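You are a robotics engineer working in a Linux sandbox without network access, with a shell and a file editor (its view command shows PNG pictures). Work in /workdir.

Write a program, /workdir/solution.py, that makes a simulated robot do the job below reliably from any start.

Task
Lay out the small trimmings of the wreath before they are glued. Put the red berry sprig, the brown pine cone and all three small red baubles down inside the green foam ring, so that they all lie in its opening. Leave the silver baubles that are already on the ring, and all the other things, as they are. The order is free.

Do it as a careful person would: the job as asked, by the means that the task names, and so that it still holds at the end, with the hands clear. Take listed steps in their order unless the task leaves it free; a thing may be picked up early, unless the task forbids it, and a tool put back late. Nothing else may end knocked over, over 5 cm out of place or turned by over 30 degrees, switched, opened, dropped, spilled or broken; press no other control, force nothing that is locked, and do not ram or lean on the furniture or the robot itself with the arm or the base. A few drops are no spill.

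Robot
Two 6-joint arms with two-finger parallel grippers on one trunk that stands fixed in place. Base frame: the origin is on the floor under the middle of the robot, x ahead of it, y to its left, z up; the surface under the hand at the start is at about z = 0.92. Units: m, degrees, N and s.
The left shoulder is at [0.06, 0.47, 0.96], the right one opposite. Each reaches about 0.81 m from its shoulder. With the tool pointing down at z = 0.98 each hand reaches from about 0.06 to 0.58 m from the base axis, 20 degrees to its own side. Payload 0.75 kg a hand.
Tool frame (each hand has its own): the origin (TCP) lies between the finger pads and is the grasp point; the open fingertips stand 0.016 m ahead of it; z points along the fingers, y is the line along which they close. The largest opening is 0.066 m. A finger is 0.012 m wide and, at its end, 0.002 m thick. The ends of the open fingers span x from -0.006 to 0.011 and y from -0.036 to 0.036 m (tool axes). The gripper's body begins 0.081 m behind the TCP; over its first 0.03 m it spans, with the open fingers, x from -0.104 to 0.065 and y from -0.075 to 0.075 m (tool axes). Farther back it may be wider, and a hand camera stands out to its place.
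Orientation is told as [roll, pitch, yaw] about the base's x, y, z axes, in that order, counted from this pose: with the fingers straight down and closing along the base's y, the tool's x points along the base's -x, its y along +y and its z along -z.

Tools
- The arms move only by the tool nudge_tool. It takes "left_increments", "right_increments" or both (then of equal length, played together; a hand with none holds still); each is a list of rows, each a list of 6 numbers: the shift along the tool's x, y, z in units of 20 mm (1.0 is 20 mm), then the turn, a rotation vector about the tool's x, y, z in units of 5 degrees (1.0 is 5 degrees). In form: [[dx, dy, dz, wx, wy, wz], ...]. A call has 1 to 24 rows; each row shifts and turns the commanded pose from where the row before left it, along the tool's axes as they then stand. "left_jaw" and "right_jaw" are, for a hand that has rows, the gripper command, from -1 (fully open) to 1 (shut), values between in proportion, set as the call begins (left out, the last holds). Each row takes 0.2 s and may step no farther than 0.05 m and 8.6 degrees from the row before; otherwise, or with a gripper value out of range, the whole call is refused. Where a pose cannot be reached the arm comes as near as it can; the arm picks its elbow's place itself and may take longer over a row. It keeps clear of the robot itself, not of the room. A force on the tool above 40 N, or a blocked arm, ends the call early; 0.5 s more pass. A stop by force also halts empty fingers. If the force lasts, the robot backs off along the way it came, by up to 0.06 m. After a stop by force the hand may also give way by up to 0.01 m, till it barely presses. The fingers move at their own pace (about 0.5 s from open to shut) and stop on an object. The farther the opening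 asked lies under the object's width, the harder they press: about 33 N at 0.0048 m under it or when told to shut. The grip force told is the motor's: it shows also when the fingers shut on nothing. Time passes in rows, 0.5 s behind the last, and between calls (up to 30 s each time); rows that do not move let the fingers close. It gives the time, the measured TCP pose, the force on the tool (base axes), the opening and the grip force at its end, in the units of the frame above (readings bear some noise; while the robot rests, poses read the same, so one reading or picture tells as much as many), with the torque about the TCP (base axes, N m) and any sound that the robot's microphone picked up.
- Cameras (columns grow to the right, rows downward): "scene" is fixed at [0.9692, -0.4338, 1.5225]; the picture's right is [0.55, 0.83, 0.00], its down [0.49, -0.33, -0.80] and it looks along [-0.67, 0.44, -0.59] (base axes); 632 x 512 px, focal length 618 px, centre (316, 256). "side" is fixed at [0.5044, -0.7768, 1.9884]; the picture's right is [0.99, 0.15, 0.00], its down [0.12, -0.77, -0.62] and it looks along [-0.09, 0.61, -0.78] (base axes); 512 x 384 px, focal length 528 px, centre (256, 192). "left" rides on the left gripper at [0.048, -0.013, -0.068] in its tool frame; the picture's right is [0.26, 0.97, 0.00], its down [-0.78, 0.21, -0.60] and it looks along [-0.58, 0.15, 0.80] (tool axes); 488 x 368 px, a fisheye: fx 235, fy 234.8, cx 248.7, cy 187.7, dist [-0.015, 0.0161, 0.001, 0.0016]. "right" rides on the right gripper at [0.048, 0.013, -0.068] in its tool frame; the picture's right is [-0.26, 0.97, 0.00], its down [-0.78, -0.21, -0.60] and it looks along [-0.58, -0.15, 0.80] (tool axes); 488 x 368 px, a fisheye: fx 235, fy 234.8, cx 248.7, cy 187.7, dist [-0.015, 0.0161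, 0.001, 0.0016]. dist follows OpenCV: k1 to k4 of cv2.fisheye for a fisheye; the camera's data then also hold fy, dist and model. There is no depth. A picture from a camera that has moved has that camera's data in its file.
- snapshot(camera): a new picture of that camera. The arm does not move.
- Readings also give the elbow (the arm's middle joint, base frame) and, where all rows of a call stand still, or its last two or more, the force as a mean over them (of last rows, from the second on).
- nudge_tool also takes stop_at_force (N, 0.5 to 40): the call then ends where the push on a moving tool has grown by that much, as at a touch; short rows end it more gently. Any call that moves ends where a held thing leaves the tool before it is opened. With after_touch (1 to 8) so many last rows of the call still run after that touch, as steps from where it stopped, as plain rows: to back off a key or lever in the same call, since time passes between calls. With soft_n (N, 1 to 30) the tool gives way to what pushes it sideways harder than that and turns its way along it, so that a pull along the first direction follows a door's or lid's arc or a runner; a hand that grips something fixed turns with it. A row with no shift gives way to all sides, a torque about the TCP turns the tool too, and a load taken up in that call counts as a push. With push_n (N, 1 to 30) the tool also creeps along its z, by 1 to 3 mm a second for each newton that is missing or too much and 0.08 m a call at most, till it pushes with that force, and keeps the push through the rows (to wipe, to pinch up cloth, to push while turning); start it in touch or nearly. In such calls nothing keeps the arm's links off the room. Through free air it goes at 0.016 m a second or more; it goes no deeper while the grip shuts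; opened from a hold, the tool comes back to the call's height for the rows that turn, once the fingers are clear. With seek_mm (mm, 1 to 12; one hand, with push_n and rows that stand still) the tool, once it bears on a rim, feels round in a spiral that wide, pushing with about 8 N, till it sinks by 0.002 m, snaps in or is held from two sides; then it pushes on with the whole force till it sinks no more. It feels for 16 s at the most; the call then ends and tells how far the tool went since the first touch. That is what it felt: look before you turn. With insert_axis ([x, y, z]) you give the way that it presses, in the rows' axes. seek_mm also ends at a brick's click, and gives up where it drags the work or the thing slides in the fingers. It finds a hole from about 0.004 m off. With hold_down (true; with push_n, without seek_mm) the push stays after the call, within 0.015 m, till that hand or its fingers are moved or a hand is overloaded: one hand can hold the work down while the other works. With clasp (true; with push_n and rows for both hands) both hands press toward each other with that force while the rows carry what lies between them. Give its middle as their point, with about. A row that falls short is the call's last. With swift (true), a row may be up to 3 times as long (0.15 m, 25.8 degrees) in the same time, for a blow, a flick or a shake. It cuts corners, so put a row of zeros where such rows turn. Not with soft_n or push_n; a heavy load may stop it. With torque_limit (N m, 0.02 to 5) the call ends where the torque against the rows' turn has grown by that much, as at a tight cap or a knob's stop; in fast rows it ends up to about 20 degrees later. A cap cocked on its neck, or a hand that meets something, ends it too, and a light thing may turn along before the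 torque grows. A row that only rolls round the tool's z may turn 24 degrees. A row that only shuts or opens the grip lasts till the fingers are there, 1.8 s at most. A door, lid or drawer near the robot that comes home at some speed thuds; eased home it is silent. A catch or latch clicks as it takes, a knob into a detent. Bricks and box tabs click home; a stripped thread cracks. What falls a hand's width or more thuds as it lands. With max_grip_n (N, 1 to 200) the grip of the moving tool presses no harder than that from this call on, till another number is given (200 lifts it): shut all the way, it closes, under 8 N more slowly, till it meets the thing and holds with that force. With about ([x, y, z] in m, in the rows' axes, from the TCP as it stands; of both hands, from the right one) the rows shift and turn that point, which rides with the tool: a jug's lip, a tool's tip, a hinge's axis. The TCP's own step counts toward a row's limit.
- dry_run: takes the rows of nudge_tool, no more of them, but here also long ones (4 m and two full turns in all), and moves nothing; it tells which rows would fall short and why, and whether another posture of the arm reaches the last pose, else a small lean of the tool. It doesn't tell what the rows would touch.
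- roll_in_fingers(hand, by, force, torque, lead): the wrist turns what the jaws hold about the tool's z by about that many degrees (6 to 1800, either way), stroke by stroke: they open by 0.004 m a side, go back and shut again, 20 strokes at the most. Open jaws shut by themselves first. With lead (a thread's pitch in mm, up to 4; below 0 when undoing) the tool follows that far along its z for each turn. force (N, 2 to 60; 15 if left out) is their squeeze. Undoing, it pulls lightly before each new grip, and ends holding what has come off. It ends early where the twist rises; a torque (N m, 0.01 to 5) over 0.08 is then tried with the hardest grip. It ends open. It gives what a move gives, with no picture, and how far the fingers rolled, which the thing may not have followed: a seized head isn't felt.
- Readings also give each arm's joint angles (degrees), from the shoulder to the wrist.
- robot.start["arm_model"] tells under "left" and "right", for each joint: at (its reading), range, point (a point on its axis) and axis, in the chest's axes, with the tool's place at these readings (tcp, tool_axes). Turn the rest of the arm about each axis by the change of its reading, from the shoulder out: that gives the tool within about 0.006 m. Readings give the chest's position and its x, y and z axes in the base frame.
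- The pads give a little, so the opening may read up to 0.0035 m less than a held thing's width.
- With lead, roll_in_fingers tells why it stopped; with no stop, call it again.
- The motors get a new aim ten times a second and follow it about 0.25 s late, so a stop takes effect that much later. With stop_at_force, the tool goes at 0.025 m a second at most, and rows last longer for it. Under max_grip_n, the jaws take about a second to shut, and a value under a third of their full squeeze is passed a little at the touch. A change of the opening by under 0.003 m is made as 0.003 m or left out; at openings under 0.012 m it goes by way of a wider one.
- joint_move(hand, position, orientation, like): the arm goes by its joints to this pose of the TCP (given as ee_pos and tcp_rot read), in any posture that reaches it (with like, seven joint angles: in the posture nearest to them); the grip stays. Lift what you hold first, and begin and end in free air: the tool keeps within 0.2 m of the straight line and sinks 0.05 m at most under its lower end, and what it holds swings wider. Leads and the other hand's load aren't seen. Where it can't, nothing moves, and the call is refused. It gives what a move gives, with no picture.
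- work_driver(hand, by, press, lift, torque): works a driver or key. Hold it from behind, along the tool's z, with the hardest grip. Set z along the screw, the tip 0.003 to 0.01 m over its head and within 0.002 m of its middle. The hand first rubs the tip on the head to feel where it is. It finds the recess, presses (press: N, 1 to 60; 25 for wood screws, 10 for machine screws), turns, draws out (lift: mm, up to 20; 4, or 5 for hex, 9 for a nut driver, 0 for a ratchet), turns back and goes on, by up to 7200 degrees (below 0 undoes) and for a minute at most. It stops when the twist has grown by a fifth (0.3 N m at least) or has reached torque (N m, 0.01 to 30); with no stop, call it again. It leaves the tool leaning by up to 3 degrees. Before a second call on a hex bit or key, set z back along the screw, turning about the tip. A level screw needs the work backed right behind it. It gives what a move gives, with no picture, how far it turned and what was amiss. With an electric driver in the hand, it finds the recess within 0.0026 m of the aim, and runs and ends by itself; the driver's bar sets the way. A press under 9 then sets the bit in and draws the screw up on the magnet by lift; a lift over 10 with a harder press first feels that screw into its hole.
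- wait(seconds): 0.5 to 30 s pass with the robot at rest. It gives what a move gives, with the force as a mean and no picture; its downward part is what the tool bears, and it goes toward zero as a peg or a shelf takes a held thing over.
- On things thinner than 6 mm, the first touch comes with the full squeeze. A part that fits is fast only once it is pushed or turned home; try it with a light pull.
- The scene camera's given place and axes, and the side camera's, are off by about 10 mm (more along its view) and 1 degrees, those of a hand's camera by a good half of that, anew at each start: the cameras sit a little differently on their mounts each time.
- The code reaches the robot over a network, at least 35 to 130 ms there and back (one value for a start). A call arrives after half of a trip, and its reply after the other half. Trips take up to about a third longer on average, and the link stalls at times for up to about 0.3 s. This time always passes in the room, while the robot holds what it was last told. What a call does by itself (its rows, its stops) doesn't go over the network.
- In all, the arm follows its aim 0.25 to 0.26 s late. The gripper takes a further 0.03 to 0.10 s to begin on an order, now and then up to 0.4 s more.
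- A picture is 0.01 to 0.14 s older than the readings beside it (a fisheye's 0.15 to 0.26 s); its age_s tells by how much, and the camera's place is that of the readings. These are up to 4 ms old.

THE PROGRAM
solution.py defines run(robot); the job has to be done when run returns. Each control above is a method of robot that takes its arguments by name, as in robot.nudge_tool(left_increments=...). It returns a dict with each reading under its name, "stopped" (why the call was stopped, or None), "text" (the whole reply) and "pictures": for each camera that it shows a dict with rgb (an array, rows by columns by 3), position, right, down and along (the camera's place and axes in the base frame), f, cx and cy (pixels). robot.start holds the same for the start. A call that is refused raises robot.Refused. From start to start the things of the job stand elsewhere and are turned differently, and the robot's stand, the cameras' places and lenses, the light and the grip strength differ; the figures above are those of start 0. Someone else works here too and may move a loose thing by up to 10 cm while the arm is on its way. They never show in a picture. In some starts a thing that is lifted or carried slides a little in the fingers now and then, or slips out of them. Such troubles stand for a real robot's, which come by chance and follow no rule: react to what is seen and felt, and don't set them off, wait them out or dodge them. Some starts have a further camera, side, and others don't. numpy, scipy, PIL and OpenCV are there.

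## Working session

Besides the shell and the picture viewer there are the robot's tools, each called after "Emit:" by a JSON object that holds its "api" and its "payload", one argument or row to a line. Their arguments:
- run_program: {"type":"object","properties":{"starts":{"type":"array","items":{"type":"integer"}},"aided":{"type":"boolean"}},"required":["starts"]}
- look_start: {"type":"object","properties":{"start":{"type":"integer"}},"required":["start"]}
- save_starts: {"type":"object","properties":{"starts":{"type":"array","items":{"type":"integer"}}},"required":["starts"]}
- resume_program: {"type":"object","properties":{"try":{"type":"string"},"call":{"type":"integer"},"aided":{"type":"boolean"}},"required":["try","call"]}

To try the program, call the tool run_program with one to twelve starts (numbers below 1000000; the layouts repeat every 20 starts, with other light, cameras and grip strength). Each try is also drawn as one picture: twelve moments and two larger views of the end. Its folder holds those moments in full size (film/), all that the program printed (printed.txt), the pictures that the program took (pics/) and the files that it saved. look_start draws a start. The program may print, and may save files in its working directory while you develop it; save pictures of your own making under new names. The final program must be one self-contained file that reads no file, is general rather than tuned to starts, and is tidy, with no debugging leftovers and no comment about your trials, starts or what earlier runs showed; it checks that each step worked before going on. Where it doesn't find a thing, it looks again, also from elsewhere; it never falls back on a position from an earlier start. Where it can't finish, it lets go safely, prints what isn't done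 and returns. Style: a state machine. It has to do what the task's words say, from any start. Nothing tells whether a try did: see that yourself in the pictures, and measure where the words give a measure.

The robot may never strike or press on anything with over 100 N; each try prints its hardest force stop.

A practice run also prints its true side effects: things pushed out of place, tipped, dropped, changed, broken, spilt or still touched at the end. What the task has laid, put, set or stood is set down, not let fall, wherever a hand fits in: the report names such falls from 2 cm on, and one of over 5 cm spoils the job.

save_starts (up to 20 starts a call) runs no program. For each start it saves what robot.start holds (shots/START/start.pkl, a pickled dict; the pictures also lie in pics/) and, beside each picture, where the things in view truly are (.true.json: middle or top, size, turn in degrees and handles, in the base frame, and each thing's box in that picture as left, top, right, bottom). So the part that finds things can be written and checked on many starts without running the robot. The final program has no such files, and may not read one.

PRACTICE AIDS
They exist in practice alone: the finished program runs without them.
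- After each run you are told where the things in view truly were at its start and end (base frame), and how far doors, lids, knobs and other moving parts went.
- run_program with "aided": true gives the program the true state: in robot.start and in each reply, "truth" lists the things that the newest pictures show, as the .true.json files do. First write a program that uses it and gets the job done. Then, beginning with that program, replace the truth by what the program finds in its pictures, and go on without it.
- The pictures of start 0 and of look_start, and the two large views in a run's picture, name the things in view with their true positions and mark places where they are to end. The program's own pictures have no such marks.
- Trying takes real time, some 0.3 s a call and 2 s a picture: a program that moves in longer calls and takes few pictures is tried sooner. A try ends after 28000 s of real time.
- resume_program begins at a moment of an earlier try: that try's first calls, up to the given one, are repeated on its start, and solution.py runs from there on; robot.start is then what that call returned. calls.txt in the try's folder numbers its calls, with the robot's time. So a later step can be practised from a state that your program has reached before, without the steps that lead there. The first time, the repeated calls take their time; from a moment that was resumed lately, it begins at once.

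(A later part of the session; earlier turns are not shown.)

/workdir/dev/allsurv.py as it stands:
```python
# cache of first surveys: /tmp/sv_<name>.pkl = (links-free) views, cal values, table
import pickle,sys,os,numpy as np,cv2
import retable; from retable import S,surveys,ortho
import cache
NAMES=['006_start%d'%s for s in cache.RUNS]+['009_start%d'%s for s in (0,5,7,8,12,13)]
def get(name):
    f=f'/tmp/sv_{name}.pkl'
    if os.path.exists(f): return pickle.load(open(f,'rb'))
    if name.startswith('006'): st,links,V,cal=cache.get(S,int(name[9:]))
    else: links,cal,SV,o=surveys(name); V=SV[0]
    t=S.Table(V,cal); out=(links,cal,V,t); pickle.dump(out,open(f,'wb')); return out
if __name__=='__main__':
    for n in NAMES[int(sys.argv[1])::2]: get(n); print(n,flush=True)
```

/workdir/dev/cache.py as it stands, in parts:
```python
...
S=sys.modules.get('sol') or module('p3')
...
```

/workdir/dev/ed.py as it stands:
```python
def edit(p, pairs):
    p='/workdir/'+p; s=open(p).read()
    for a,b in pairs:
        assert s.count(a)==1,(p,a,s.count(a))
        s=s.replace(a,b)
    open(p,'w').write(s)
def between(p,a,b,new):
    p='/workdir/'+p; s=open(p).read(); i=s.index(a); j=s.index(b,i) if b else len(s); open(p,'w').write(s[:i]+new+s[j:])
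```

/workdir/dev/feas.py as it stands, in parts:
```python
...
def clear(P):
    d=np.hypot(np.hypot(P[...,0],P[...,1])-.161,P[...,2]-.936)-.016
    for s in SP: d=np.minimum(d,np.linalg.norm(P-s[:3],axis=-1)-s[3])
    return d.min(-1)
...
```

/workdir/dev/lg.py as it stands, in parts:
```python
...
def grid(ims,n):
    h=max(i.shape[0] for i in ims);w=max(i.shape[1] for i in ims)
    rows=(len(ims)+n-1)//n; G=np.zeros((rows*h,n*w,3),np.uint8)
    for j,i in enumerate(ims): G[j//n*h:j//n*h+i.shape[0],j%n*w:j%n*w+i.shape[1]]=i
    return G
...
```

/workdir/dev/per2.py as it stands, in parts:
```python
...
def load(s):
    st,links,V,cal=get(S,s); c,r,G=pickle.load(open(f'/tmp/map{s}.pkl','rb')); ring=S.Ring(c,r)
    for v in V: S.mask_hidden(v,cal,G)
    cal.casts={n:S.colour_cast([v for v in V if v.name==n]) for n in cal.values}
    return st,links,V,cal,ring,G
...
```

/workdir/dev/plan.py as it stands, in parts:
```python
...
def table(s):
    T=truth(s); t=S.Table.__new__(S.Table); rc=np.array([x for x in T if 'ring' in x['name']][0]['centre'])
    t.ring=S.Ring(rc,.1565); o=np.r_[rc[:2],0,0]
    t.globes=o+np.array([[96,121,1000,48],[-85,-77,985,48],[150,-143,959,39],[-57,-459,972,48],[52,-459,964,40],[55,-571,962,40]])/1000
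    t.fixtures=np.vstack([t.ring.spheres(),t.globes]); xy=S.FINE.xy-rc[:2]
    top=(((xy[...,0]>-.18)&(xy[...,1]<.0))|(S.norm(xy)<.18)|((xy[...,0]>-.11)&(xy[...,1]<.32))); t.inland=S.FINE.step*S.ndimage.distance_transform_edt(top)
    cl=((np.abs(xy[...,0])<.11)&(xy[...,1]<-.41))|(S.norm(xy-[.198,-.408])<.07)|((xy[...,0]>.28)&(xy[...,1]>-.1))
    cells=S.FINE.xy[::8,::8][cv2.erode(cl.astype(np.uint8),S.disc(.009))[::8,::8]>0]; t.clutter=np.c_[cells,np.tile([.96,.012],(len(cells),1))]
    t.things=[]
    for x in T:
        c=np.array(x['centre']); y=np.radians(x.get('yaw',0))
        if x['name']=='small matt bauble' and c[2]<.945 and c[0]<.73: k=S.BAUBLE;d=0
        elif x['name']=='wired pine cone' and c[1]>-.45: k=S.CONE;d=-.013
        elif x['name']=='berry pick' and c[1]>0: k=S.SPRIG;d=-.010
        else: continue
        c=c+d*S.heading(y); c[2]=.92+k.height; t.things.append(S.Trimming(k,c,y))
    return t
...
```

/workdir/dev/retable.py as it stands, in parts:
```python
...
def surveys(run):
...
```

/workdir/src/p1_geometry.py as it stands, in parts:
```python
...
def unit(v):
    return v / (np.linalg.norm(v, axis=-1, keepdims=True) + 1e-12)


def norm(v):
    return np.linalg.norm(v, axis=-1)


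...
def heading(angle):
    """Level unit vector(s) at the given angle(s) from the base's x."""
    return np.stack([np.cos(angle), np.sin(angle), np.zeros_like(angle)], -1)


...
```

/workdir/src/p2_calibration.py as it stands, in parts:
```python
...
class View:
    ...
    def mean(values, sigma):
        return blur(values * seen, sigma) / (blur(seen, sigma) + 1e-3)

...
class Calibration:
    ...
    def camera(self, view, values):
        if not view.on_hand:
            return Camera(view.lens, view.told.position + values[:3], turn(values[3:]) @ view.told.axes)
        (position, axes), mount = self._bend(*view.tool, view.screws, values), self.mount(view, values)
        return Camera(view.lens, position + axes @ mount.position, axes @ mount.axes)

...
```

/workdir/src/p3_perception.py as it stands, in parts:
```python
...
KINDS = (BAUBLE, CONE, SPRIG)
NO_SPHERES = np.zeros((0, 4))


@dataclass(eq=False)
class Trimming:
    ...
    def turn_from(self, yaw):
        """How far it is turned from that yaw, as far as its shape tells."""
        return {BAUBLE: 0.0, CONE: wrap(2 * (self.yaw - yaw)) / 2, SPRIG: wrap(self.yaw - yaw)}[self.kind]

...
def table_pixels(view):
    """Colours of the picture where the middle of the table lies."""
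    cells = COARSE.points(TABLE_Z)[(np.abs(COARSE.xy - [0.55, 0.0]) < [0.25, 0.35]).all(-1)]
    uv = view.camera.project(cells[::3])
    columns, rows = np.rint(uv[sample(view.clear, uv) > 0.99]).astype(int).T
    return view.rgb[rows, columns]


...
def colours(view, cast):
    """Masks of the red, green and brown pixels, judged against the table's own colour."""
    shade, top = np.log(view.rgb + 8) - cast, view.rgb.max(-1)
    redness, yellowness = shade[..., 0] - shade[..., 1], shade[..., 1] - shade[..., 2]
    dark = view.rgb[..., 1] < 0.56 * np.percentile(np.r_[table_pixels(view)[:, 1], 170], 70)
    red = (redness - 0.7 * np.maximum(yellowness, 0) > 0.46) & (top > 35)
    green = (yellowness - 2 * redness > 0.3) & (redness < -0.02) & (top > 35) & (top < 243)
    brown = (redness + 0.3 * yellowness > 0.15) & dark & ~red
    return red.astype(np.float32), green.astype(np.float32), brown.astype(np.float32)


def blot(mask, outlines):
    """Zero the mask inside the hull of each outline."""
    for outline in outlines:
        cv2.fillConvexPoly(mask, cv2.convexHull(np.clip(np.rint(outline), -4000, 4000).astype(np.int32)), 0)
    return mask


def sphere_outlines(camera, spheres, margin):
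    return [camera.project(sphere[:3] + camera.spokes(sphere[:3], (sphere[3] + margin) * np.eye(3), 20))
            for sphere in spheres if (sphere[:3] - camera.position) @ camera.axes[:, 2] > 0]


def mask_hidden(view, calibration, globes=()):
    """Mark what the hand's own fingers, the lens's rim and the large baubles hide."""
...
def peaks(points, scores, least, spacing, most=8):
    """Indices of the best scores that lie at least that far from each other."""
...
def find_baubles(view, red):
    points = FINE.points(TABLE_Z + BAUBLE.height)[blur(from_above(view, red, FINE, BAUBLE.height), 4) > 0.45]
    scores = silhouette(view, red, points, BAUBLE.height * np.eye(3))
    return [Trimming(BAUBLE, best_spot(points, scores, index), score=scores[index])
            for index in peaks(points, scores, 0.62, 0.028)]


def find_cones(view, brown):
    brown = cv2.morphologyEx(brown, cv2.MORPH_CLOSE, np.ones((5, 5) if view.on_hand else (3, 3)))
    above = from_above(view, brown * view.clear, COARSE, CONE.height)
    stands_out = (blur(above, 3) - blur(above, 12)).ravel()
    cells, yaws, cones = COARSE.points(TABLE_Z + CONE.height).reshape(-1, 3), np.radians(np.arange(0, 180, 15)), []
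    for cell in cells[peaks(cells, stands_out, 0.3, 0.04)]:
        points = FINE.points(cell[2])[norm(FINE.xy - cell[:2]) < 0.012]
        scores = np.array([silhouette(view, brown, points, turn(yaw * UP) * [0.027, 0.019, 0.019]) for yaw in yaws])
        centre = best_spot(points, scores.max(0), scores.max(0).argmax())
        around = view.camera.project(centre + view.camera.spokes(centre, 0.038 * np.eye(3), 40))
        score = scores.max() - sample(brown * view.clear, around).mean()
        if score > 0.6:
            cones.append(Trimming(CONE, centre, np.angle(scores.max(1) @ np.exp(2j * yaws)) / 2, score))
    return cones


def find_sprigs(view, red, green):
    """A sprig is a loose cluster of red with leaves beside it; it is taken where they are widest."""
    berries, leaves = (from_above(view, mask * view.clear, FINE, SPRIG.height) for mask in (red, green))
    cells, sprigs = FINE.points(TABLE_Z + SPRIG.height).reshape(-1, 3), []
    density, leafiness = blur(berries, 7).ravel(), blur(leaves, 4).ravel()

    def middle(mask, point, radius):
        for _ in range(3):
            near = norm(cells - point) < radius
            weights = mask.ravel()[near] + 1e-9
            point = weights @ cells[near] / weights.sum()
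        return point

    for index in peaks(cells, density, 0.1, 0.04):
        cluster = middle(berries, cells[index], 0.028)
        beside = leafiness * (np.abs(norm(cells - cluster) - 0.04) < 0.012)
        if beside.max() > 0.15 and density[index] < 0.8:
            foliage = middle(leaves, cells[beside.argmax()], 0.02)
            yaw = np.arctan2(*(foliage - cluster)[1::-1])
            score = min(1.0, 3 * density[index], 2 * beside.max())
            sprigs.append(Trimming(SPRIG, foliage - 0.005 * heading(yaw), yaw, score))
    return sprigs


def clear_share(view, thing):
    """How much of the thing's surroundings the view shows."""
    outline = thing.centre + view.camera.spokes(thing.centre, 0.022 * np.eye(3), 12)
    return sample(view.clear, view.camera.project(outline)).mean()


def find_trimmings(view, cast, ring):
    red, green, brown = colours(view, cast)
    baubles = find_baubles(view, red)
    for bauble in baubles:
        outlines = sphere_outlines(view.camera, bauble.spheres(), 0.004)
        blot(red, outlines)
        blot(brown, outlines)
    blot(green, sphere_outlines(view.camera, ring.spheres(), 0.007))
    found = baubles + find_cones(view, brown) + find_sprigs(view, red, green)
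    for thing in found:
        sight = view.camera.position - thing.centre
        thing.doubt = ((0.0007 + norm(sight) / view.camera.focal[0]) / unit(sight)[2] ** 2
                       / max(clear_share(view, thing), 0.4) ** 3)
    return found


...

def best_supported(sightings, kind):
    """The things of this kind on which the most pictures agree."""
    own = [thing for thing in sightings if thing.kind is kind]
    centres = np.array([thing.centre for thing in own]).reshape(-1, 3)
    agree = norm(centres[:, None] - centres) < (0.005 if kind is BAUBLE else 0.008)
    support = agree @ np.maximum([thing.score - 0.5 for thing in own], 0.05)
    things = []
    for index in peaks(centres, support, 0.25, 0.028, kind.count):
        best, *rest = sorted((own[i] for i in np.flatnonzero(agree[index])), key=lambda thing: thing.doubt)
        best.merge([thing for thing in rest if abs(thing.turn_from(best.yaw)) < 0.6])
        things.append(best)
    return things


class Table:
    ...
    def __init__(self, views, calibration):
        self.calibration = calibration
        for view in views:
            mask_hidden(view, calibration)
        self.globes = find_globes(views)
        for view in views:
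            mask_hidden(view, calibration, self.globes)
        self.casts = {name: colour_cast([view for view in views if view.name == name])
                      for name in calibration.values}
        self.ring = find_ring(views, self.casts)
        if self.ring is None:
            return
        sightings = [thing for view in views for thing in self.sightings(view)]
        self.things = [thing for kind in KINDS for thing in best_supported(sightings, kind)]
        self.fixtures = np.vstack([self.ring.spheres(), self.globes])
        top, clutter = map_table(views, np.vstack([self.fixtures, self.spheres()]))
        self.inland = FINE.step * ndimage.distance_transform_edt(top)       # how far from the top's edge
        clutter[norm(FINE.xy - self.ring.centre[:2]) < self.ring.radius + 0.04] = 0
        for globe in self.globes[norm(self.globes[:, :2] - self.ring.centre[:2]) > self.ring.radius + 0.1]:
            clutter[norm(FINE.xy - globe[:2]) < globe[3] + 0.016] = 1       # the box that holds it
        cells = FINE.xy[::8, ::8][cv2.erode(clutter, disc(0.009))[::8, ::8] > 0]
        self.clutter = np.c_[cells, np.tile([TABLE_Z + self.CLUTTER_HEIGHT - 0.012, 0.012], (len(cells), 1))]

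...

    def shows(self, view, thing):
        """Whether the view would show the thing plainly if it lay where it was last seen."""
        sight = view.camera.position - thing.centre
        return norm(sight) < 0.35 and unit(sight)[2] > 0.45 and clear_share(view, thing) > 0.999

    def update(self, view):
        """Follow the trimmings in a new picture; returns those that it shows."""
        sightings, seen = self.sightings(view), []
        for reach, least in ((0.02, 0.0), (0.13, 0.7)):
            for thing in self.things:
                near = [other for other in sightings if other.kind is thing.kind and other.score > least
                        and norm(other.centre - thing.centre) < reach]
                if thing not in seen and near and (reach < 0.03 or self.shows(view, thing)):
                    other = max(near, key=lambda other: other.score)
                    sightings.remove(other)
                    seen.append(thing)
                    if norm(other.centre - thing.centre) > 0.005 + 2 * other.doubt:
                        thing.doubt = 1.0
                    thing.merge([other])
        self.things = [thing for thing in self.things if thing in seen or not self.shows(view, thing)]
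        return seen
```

```bash
cd /workdir/dev && python3 - <<'EOF'
import pickle,numpy as np
st=pickle.load(open('/workdir/runs/011_start14/log.pkl','rb'))[0][2]; print(st['arm_model']['left']['range'])
EOF
cat > views.py <<'EOF'
# cache every hand view + first-survey views of job runs, with truth
from allsurv import *
RUNS=['009_start%d'%s for s in (0,5,7,8,12,13)]+['011_start%d'%s for s in (5,7,18,14,17,6)]
def allviews(run):
    f=f'/tmp/av_{run}.pkl'
    if not os.path.exists(f):
        links,cal,SV,other=surveys(run); t=get(run)[3]; t.calibration=cal
        V=SV[0]+[v for v in other if v.on_hand][:22]
        for v in V: S.mask_hidden(v,cal,t.globes)
        pickle.dump((t,V),open(f,'wb'))
    return pickle.load(open(f,'rb'))
if __name__=='__main__':
    for r in RUNS[int(sys.argv[1])::2]: allviews(r)
EOF
(python3 views.py 0 & python3 views.py 1; wait); cat > conecol.py <<'EOF'
from views import *
import matplotlib; matplotlib.use('Agg'); import matplotlib.pyplot as plt
fig,ax=plt.subplots(2,3,figsize=(15,9)); A=[[],[],[]]
for run in RUNS:
    t,V=allviews(run)
    for v in V:
        T=[x for x in (v.truth or []) if x['name']=='wired pine cone' and x['centre'][1]>-.45]
        if not T or not v.on_hand: continue
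        y=np.radians(T[0]['yaw']); c=np.array(T[0]['centre'])-.013*S.heading(y)
        if S.norm(c-v.camera.position)>.3: continue
        shade=np.log(v.rgb+8)-t.casts[v.name]; lev=np.percentile(np.r_[S.table_pixels(v)[:,1],170],70)
        F=np.dstack([shade[...,0]-shade[...,1],shade[...,1]-shade[...,2],v.rgb[...,1]/lev])
        m=lambda r:1-S.blot(np.ones(v.clear.shape,np.uint8),S.sphere_outlines(v.camera,np.array([[*c,r]]),0))
        for i,k in enumerate((m(.014)*v.clear,(m(.06)-m(.033))*v.clear)):
            p=F[k>0]
            if len(p): A[i].append(p[np.random.randint(len(p),size=400)])
for i in (0,1):
    p=np.vstack(A[i])
    for j,(a,b) in enumerate(((0,2),(1,2),(0,1))):
        R=[(-.3,.7),(-.3,.5),(0,1.3)]; ax[i,j].hist2d(p[:,a],p[:,b],80,[R[a],R[b]],norm='log'); ax[i,j].grid()
plt.tight_layout(); plt.savefig('a.png',dpi=70)
EOF
python3 conecol.py
```

```text
[[-175.0, 175.0], [-104.0, 70.0], [0.0, 0.0], [2.0, 178.0], [-175.0, 175.0], [-105.0, 126.0], [-175.0, 175.0]]Traceback (most recent call last):
  File "/workdir/dev/conecol.py", line 2, in <module>
    import matplotlib; matplotlib.use('Agg'); import matplotlib.pyplot as plt
    ^^^^^^^^^^^^^^^^^
ModuleNotFoundError: No module named 'matplotlib'
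```

View /workdir/dev/a.png

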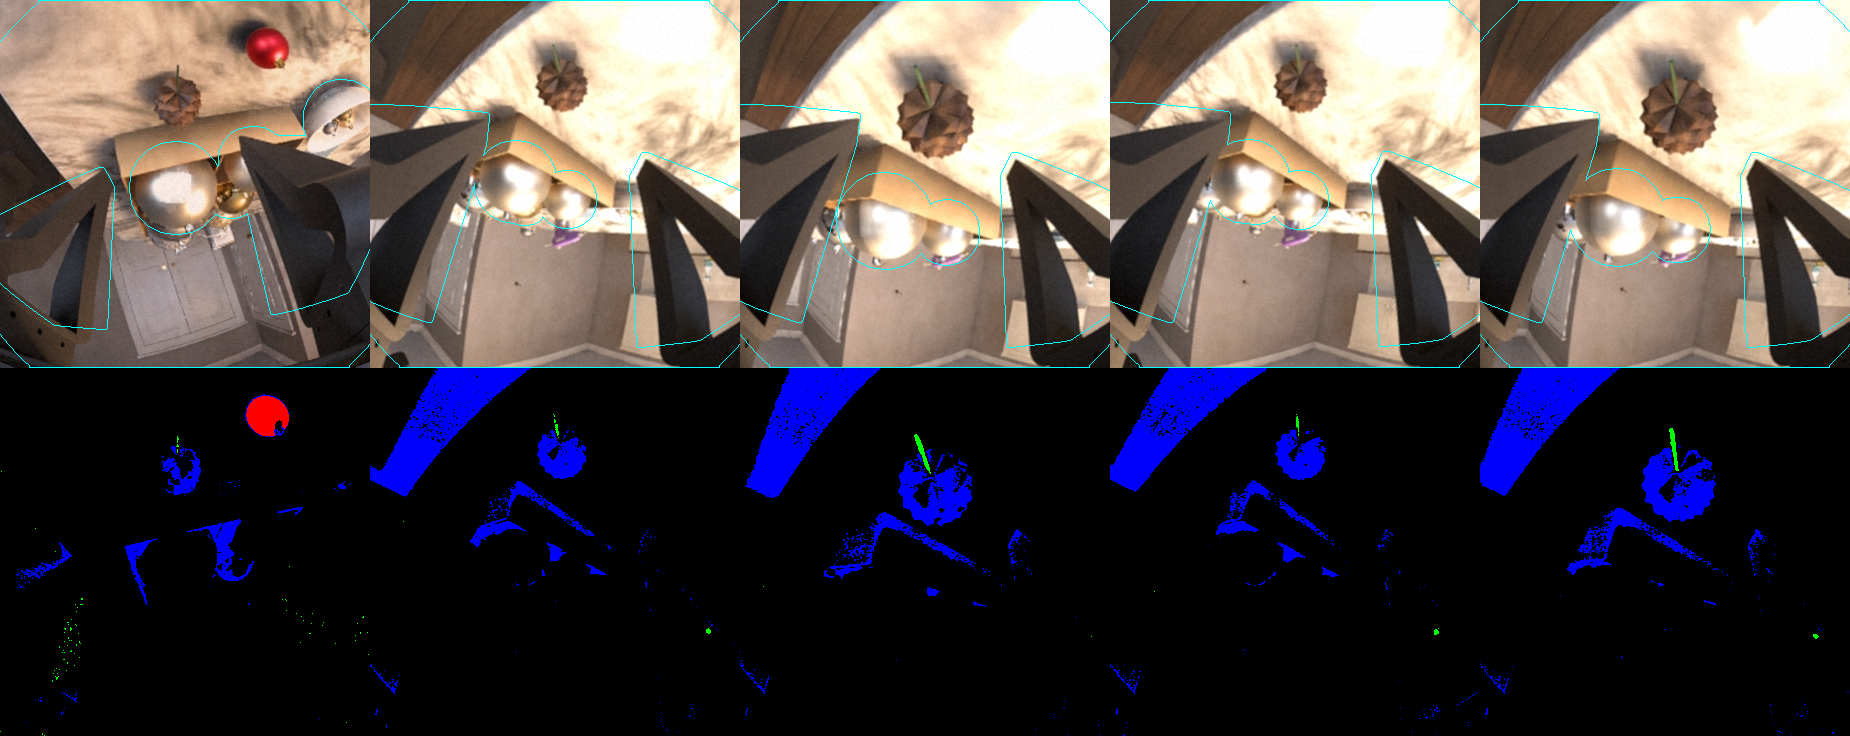

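```bash
cd /workdir/dev && python3 - <<'EOF'
s=open('conecol.py').read()
s=s.replace("import matplotlib; matplotlib.use('Agg'); import matplotlib.pyplot as plt\n","").replace("fig,ax=plt.subplots(2,3,figsize=(15,9)); ","")
s=s[:s.index("for i in (0,1):\n    p=np.vstack")]+'''
pickle.dump(A,open('/tmp/conecol.pkl','wb'))
'''
open('conecol.py','w').write(s)
EOF
python3 conecol.py; python3 - <<'EOF'
import pickle,numpy as np
A=pickle.load(open('/tmp/conecol.pkl','rb'))
for i in (0,1):
    p=np.vstack(A[i]); print(np.percentile(p,[2,10,50,90,98],axis=0).T.round(2).tolist())
def ev(name,f):
    a,b=[[f(*p.T).mean() for p in A[i]] for i in (0,1)]
    print(name,'in',np.percentile(a,[0,3,10,50]).round(2),'out',np.percentile(b,[50,75,90,100]).round(2))
notred=lambda r,y:(r-.7*np.maximum(y,0)<.46)
ev('now',lambda r,y,g:(r+.3*y>.15)&(g<.56)&notred(r,y))
for d in (.65,.75):
  for t in (.11,.15): ev(f'dark{d} t{t}',lambda r,y,g:(r+.3*y>t)&(g<d)&notred(r,y))
for k in(.8,1.2):
  for t in (.09,.12): ev(f'slope{k} {t}',lambda r,y,g:(r>t)&(g<.45+k*r)&notred(r,y))
EOF
```

```text
[[-0.0, 0.11, 0.25, 0.36, 0.46], [-0.13, -0.04, 0.12, 0.32, 0.53], [0.05, 0.12, 0.28, 0.5, 0.79]]
[[-0.17, -0.13, -0.01, 0.05, 0.15], [-0.25, -0.17, -0.02, 0.06, 0.38], [0.26, 0.54, 0.9, 1.05, 1.15]]
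now in [0.3  0.42 0.51 0.86] out [0.   0.01 0.04 0.22]
dark0.65 t0.11 in [0.48 0.58 0.65 0.94] out [0.01 0.03 0.09 0.24]
dark0.65 t0.15 in [0.3  0.46 0.52 0.88] out [0.   0.01 0.05 0.22]
dark0.75 t0.11 in [0.48 0.58 0.65 0.94] out [0.01 0.04 0.11 0.24]
dark0.75 t0.15 in [0.3  0.46 0.52 0.89] out [0.   0.01 0.06 0.22]
slope0.8 0.09 in [0.61 0.64 0.7  0.94] out [0.   0.02 0.07 0.24]
slope0.8 0.12 in [0.38 0.58 0.63 0.92] out [0.   0.01 0.04 0.22]
slope1.2 0.09 in [0.61 0.66 0.75 0.95] out [0.   0.02 0.07 0.24]
slope1.2 0.12 in [0.38 0.59 0.64 0.93] out [0.   0.01 0.04 0.22]
```

```bash
cd /workdir/dev && python3 - <<'EOF'
from ed import *
edit('src/p3_perception.py',[
('''    dark = view.rgb[..., 1] < 0.56 * np.percentile(np.r_[table_pixels(view)[:, 1], 170], 70)
''','''    lightness = view.rgb[..., 1] / np.percentile(np.r_[table_pixels(view)[:, 1], 170], 70)
'''),
('''(redness + 0.3 * yellowness > 0.15) & dark & ~red''','''(redness > 0.1) & (lightness < 0.45 + redness) & ~red'''),
('''peaks(cells, stands_out, 0.3, 0.04)''','''peaks(cells, stands_out, 0.2, 0.04)'''),
('''        if score > 0.6:
''','''        if score > FAINT:
'''),
('peaks(points, scores, 0.62, 0.028)','peaks(points, scores, FAINT, 0.028)'),
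('''            score = min(1.0, 3 * density[index], 2 * beside.max())''','''            score = min(1.0, 0.35 + 3 * density[index], 0.35 + 2 * beside.max())'''),
('''NO_SPHERES = np.zeros((0, 4))
''','''NO_SPHERES = np.zeros((0, 4))
PLAIN, FAINT = 0.62, 0.4    # least scores of a sighting that finds a thing, and of one that only confirms it
'''),
('''                       / max(clear_share(view, thing), 0.4) ** 3)''','''                       / max(clear_share(view, thing), 0.4) ** 3 / min(thing.score / 0.8, 1) ** 2)'''),
('own = [thing for thing in sightings if thing.kind is kind]','own = [thing for thing in sightings if thing.kind is kind and thing.score > PLAIN]'),
('agree @ np.maximum([thing.score - 0.5 for thing in own], 0.05)','agree @ np.array([thing.score - 0.5 for thing in own])'),
])
EOF
cat > det.py <<'EOF'
from views import *
import time
def true(v):
    out=[]
    for x in v.truth or []:
        c=np.array(x['centre']); y=np.radians(x.get('yaw',0))
        if x['name']=='small matt bauble' and c[2]<.945 and c[0]<.73: out.append(('r',c,y))
        elif x['name']=='wired pine cone' and c[1]>-.45: out.append(('p',c-.013*S.heading(y),y))
        elif x['name']=='berry pick' and c[1]>-.1: out.append(('b',c-.010*S.heading(y),y))
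    return out
R=[];FP=[]
for run in RUNS[int(sys.argv[1])::2]:
    t,V=allviews(run)
    for v in V:
        F=S.find_trimmings(v,t.casts[v.name],t.ring); T=true(v)
        for k,c,y in T:
            d=v.camera.position-c; th=S.Trimming(S.BAUBLE,c)
            m=[f for f in F if f.kind.name[0]==k and S.norm((f.centre-c)[:2])<.025]
            for f in m: F.remove(f)
            f=max(m,key=lambda f:f.score) if m else None
            R.append((run,v.name,v.time,k,S.norm(d),np.degrees(np.arcsin(d[2]/S.norm(d))),S.clear_share(v,th),f.score if f else 0,S.norm((f.centre-c)[:2]) if f else np.nan,abs(np.degrees(f.turn_from(y))) if f else np.nan,f.doubt if f else np.nan))
        FP+=[(run[4:],v.name[0],round(v.time),f.kind.name[0],*(f.centre-t.ring.centre)[:2].round(2).tolist(),round(float(f.score),2)) for f in F]
pickle.dump((R,FP),open(f'/tmp/det{sys.argv[1]}.pkl','wb'))
EOF
cat > det2.py <<'EOF'
import pickle,numpy as np,collections
R=[];FP=[]
for i in(0,1): a,b=pickle.load(open(f'/tmp/det{i}.pkl','rb')); R+=a; FP+=b
for k in 'rpb':
  for name,sel in (('fixed',lambda r:r[1] in('scene','side')),('hand<27',lambda r:r[1] in('left','right') and r[4]<.35 and r[5]<27),('hand27-45',lambda r:r[1] in('left','right') and r[4]<.35 and 27<=r[5]<45),('hand>45',lambda r:r[1] in('left','right') and r[4]<.35 and r[5]>=45)):
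    X=np.array([r[7:] for r in R if r[3]==k and sel(r) and r[6]>.999])
    if len(X): print(k,name,len(X),'plain %.2f faint %.2f'%((X[:,0]>.62).mean(),(X[:,0]>0).mean()),'err',(np.nanpercentile(X[:,1],[50,95])*1000).round(1),'yaw',np.nanpercentile(X[:,2],[50,95]).round(),'doubt',np.round(np.nanmedian(X[:,3])*1000,1))
print('missed',[(r[0][4:],r[1][0],round(r[2]),r[3],round(r[4],2),round(r[5])) for r in R if r[1] in('left','right') and r[4]<.35 and r[5]>27 and r[6]>.999 and r[7]==0])
print('FP',collections.Counter((f[3],f[6]>.62) for f in FP)); print([f for f in FP if f[6]>.7])
EOF
(python3 det.py 0 & python3 det.py 1; wait); python3 det2.py 2>&1 | cut -c1-2500
```

```text
numpy/lib/_nanfunctions_impl.py:1406: RuntimeWarning: All-NaN slice encountered
  return _nanquantile_unchecked(
/workdir/dev/det2.py:7: RuntimeWarning: All-NaN slice encountered
  if len(X): print(k,name,len(X),'plain %.2f faint %.2f'%((X[:,0]>.62).mean(),(X[:,0]>0).mean()),'err',(np.nanpercentile(X[:,1],[50,95])*1000).round(1),'yaw',np.nanpercentile(X[:,2],[50,95]).round(),'doubt',np.round(np.nanmedian(X[:,3])*1000,1))
r fixed 66 plain 1.00 faint 1.00 err [ 3.6 10.9] yaw [0. 0.] doubt 5.1
r hand<27 18 plain 0.67 faint 0.67 err [ 5.  10.7] yaw [0. 0.] doubt 7.9
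r hand27-45 73 plain 1.00 faint 1.00 err [4.  9.2] yaw [0. 0.] doubt 4.2
r hand>45 188 plain 1.00 faint 1.00 err [3.2 9.6] yaw [0. 0.] doubt 2.3
p fixed 24 plain 1.00 faint 1.00 err [3.7 9.4] yaw [ 7. 21.] doubt 3.9
p hand<27 12 plain 0.58 faint 0.58 err [12.2 20.4] yaw [23. 39.] doubt 7.3
p hand27-45 42 plain 0.95 faint 1.00 err [ 6.6 12.2] yaw [ 7. 24.] doubt 4.2
p hand>45 68 plain 0.97 faint 1.00 err [ 3.7 11.2] yaw [ 3. 31.] doubt 2.4
b fixed 21 plain 0.90 faint 0.90 err [ 4.5 12.9] yaw [ 6. 19.] doubt 5.7
b hand<27 3 plain 0.33 faint 0.33 err [3.6 3.6] yaw [8. 8.] doubt 16.0
b hand27-45 5 plain 0.00 faint 0.00 err [nan nan] yaw [nan nan] doubt nan
b hand>45 77 plain 0.87 faint 0.87 err [ 4.5 10. ] yaw [ 1. 15.] doubt 2.1
missed [('start0', 'l', 16, 'b', np.float64(0.26), 82), ('start12', 'l', 266, 'b', np.float64(0.18), 41), ('start5', 'l', 13, 'b', np.float64(0.26), 84), ('start5', 'l', 215, 'b', np.float64(0.34), 52), ('start18', 'l', 185, 'b', np.float64(0.18), 43), ('start17', 'l', 193, 'b', np.float64(0.24), 27), ('start17', 'l', 320, 'b', np.float64(0.13), 42), ('start14', 'l', 295, 'b', np.float64(0.3), 62), ('start14', 'l', 305, 'b', np.float64(0.18), 59), ('start14', 'l', 511, 'b', np.float64(0.19), 61), ('start14', 'l', 615, 'b', np.float64(0.19), 59), ('start14', 'l', 717, 'b', np.float64(0.19), 60), ('start6', 'l', 678, 'b', np.float64(0.22), 53), ('start6', 'l', 724, 'b', np.float64(0.2), 49), ('start6', 'l', 728, 'b', np.float64(0.14), 42)]
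FP Counter({('p', False): 387, ('r', False): 105, ('p', True): 78, ('r', True): 47})
[('start0', 'l', 12, 'p', 0.29, 0.07, 0.72), ('start0', 'l', 27, 'p', -0.1, -0.41, 0.71), ('start0', 'l', 27, 'p', -0.02, 0.26, 0.74), ('start0', 'r', 35, 'p', 0.38, 0.05, 0.71), ('start0', 'r', 39, 'r', 0.3, 0.07, 0.77), ('start0', 'r', 39, 'p', 0.11, -0.17, 0.75), ('start0', 'r', 46, 'r', 0.3, 0.07, 0.78), ('start0', 'r', 301, 'p', 0.11, -0.17, 0.72), ('start7', 'r', 34, 'r', 0.31, 0.08, 0.73), ('start7', 'r', 34, 'p', -0.21, -0.18, 0.72), ('start12', 'r', 36, 'r', 0.31, 0.08, 0.71), ('start12', 'r', 48, 'r', 0.31, 0.08, 0.76), ('start5', 'l', 20, 'p', 0.3, 0.07, 0.77), ('start5', 'r', 33, 'p', 0.3, 0.07, 0.77), ('start5', 'r', 33, 'p', 0.13, -0.44, 0.79), ('start5', 'r', 44, 'p', 0.3, 0.07, 0.76), ('start5', 'r', 44, 'p', 0.11, -0.44, 0.73), ('start5', 'r', 48, 'r', 0.31, 0.08, 0.72), ('start5', 'r', 119, 'p', 0.13, -0.44, 0.79), ('start5', 'r', 130, 'p', -0.1, -0.42, 0.73), ('start5', 'r', 164, 'p', 0.13, -0.43, 0.84), ('start5', 'r', 164, 'p', -0.09, -0.43, 0.72), ('start5', 'l', 185, 'p', -0.14, 0.24, 0.76), ('start18', 'r', 39, 'p', -0.21, -0.33, 0.73), ('start18', 'r', 47, 'r', 0.31, 0.08, 0.73), ('start17', 'r', 47, 'r', 0.31, 0.08, 0.75), ('start17', 'r', 182, 'r', 0.31, 0.08, 0.71), ('start17', 'l', 320, 'p', -0.13, 0.27, 0.76), ('start5', 'r', 33, 'p', 0.13, -0.44, 0.78), ('start5', 'r', 33, 'p', -0.1, -0.43, 0.71), ('start5', 'r', 44, 'p', 0.3, 0.07, 0.77), ('start5', 'r', 48, 'r', 0.31, 0.08, 0.75), ('start5', 'l', 133, 'p', 0.3, 0.07, 0.84), ('start5', 'r', 182, 'p', 0.13, -0.44, 0.81), ('start5', 'r', 345, 'p', 0.13, -0.44, 0.78), ('start5', 'r', 345, 'p', -0.21, -0.31, 0.72), ('start5', 'l', 416, 'p', -0.14, 0.25, 0.78), ('start8', 'l', 9, 'p', 0.3, 0.07, 0.81), ('start8',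 'l', 90, 'p', -0.13, 0.26, 0.71), ('start8', 'r', 137, 'p', -0.22, -0.0, 0.87), ('start13', 'l', 27, 'r', 0.31, 0.06, 0.77), ('start13', 'r', 35, 'r', 0.31, 0.08, 0.72), ('start13', 'r', 35, 'p', 0.12, -0.44, 0.74), ('start13', 'r', 50, 'r', 0.31, 0.08, 0.71), ('start13', 'r', 247, 'p', 0.13, -0.44, 0.75), ('start13', 'r', 296, 'r', 0.31, 0.08, 0.73), ('start13', 'r', 343, 'p', 0.13, -0.44, 0.72), ('start7', 'r', 34, 'r', 0.31, 0.08, 0.76), ('start7', 'r', 34, 'p', -0.21, -0.18, 0.71), ('start14', 'r', 48, 'r', 0.31, 0.08, 0.71), ('start14', 'l', 310, 'p', -0.14, 0.19, 0.78), ('start14', 'l', 412, 'p', -0.13, 0.19, 0.77), ('start14', 'l', 516, 'p', -0.13, 0.19, 0.76), ('start6', 'r', 50, 'p', 0.3, 0.07, 0.75)]
```

```bash
cd /workdir/dev && python3 - <<'EOF'
from ed import *
edit('src/p3_perception.py',[
('peaks(points, scores, FAINT, 0.028)','peaks(points, scores, PLAIN, 0.028)'),
('''def best_supported(sightings, kind):
    """The things of this kind on which the most pictures agree."""''','''def best_supported(views, sightings, kind):
    """The things of this kind on which the most pictures agree, and a fair share of those that could."""'''),
('''        things.append(best)
''','''        if len(rest) + 1 > 0.4 * sum(shows(view, best, np.inf) for view in views):
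            things.append(best)
'''),
('best_supported(sightings, kind)]','best_supported(views, sightings, kind)]'),
('''def find_trimmings(''','''def shows(view, thing, within=0.35):
    """Whether the view would show the thing plainly if it lay where it was last seen."""
    sight = view.camera.position - thing.centre
    return norm(sight) < within and unit(sight)[2] > 0.55 and clear_share(view, thing) > 0.999


def find_trimmings('''),
('(reach < 0.03 or self.shows(view, thing))','(reach < 0.03 or shows(view, thing))'),
('or not self.shows(view, thing)]','or not shows(view, thing)]'),
])
between('src/p3_perception.py','    def shows(self','    def update(','')
EOF
cat > supp.py <<'EOF'
from views import *
for n in (NAMES+RUNS[6:])[int(sys.argv[1])::2]:
    links,cal,V,t=get(n); out=[]
    for v in V: S.mask_hidden(v,cal,t.globes)
    sg=[f for v in V for f in S.find_trimmings(v,t.casts[v.name],t.ring)]
    for kind in S.KINDS:
        own=[x for x in sg if x.kind is kind and x.score>S.PLAIN]; C=np.array([x.centre for x in own]).reshape(-1,3)
        ag=S.norm(C[:,None]-C)<(.005 if kind is S.BAUBLE else .008); su=ag@np.array([x.score-.5 for x in own])
        for i in S.peaks(C,su,.25,.028):
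            real=any(x.kind is kind and S.norm(x.centre-C[i])<.015 for x in t.things); k=ag[i].sum(); m=sum(S.shows(v,own[i],np.inf) for v in V)
            if not real and k>.3*m or real and (k<.75*m or su[i]<1): out.append('%s%s %d/%d %.1f'%('' if real else 'FP',kind.name[0],k,m,su[i]))
    print(n[4:],*out,sep='; ',flush=True)
EOF
(python3 det.py 0; python3 supp.py 0) & (python3 det.py 1; python3 supp.py 1); wait;  python3 det2.py 2>&1 | grep '^b\|^missed'| cut -c1-600
```

```text
start1; FPr 5/4 1.8; FPr 4/2 1.4; FPr 4/3 1.4; FPr 2/1 0.4; FPp 4/3 1.5; FPp 1/2 0.3; FPb 5/4 2.5
start0; FPr 6/6 1.9; FPr 5/3 1.7; FPr 5/4 1.7; FPr 3/1 0.7; FPp 5/3 1.9; FPp 4/0 1.1; FPb 4/3 2.0
start3; FPr 7/6 2.5; FPr 6/3 2.2; FPr 4/3 1.5; FPr 2/2 0.4; FPp 4/4 1.6; FPb 5/4 2.2
start2; FPr 7/5 2.3; FPr 5/3 1.8; FPr 4/4 1.4; FPr 2/1 0.5; FPp 5/4 1.8; FPb 4/4 2.0
start7; FPr 7/6 2.5; FPr 5/3 1.8; FPr 4/3 1.5; FPr 1/1 0.3; FPp 5/4 2.0; FPb 5/4 2.5
start5; FPr 5/3 1.8; FPr 5/3 1.8; FPr 5/3 1.7; FPp 4/3 1.3; FPp 3/2 0.9; FPp 1/1 0.3; FPb 6/4 2.7
start10; FPr 7/6 2.6; FPr 6/4 2.0; FPr 5/4 1.9; FPr 2/1 0.3; FPp 7/4 2.5; FPb 6/5 2.7
start9; FPr 6/4 1.9; FPr 6/3 1.8; FPr 5/4 1.7; FPr 3/2 0.8; FPp 4/4 1.5; FPb 5/3 2.2
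start17; FPr 7/6 2.4; FPr 6/4 2.1; FPr 5/4 1.6; FPr 1/2 0.3; FPp 7/6 2.5; FPb 6/4 2.9
start13; FPr 6/6 2.3; FPr 5/4 1.8; FPr 5/5 1.7; FPr 2/1 0.3; FPp 6/4 1.9; FPp 1/1 0.3; FPb 5/4 2.5
start19; FPr 6/6 2.2; FPr 5/3 1.5; FPr 4/4 1.5; FPr 2/1 0.4; FPp 5/3 1.9; FPb 4/4 2.0
start18; FPr 6/6 1.9; FPr 5/3 1.7; FPr 4/3 1.5; FPr 2/2 0.4; FPp 7/6 2.6; FPb 5/4 2.5
start5; FPr 5/3 1.8; FPr 5/3 1.7; FPr 5/3 1.7; FPp 4/3 1.3; FPp 3/2 0.7; FPp 1/1 0.3; FPb 6/4 2.7
start0; FPr 6/6 2.0; FPr 5/3 1.8; FPr 6/4 1.8; FPr 3/1 0.7; FPp 5/3 1.9; FPp 3/0 0.5; FPb 4/3 2.0
start8; FPr 8/5 2.4; FPr 5/4 1.6; FPr 4/4 1.4; FPp 7/6 2.6; FPp 1/1 0.3; FPb 5/4 2.2
start7; FPr 7/6 2.5; FPr 5/4 1.8; FPr 4/3 1.5; FPp 6/4 2.4; FPb 5/4 2.5
start13; FPr 6/6 2.3; FPr 5/4 1.9; FPr 5/5 1.8; FPr 3/1 0.6; FPp 5/4 1.7; FPp 2/1 0.4; FPb 5/4 2.5
start12; FPr 7/3 2.5; FPr 5/4 1.7; FPr 4/4 1.5; FPr 3/0 0.6; FPp 6/6 2.4; FPb 7/4 3.2
start7; FPr 7/6 2.5; FPr 5/4 1.8; FPr 4/3 1.5; FPr 2/1 0.4; FPp 5/4 2.0; FPb 5/4 2.5
start5; FPr 5/3 1.8; FPr 5/3 1.7; FPr 5/3 1.7; FPp 4/3 1.3; FPp 3/2 0.8; FPp 1/1 0.3; FPb 6/4 2.7
start14; FPr 7/3 2.6; FPr 6/5 2.0; FPr 5/4 1.7; FPp 6/6 2.3; FPb 6/5 2.7
start18; FPr 6/5 1.9; FPr 5/3 1.7; FPr 4/4 1.5; FPr 2/2 0.4; FPp 7/6 2.6; FPb 5/4 2.5
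start6; FPr 7/4 2.3; FPr 6/6 2.3; FPr 5/4 1.9; FPp 5/4 1.6; FPb 4/3 1.7
start17; FPr 7/6 2.3; FPr 6/4 2.1; FPr 5/4 1.6; FPp 7/5 2.3; FPb 6/4 3.0
b fixed 21 plain 0.95 faint 0.95 err [ 4.8 12.9] yaw [3. 7.] doubt 5.9
b hand<27 3 plain 0.33 faint 0.33 err [3.6 3.6] yaw [8. 8.] doubt 16.0
b hand27-45 5 plain 0.80 faint 0.80 err [ 6.8 10.4] yaw [1. 3.] doubt 2.9
b hand>45 77 plain 1.00 faint 1.00 err [ 4.4 10.1] yaw [1. 3.] doubt 2.1
missed [('start17', 'l', 193, 'b', np.float64(0.24), 27)]
```

```bash
cd /workdir && ls && cat build.sh && wc -l src/*.py
```

```text
build.sh
dev
pics
runs
shots
solution.py
src
start0
#!/bin/bash
# usage: build.sh [dev]   (lines ending in #DEV are dropped from the clean build)
cd /workdir
if [ "$1" = dev ]; then cat src/p[1-6]_*.py dev/logtail.py > solution.py; else cat src/p[1-6]_*.py | grep -v '#DEV$' > solution.py; fi
python3 -c "import solution" && wc -l solution.py
  222 src/p1_geometry.py
  257 src/p2_calibration.py
  405 src/p3_perception.py
  383 src/p4_planner.py
  120 src/p5_rig.py
  260 src/p6_job.py
 1647 total
```

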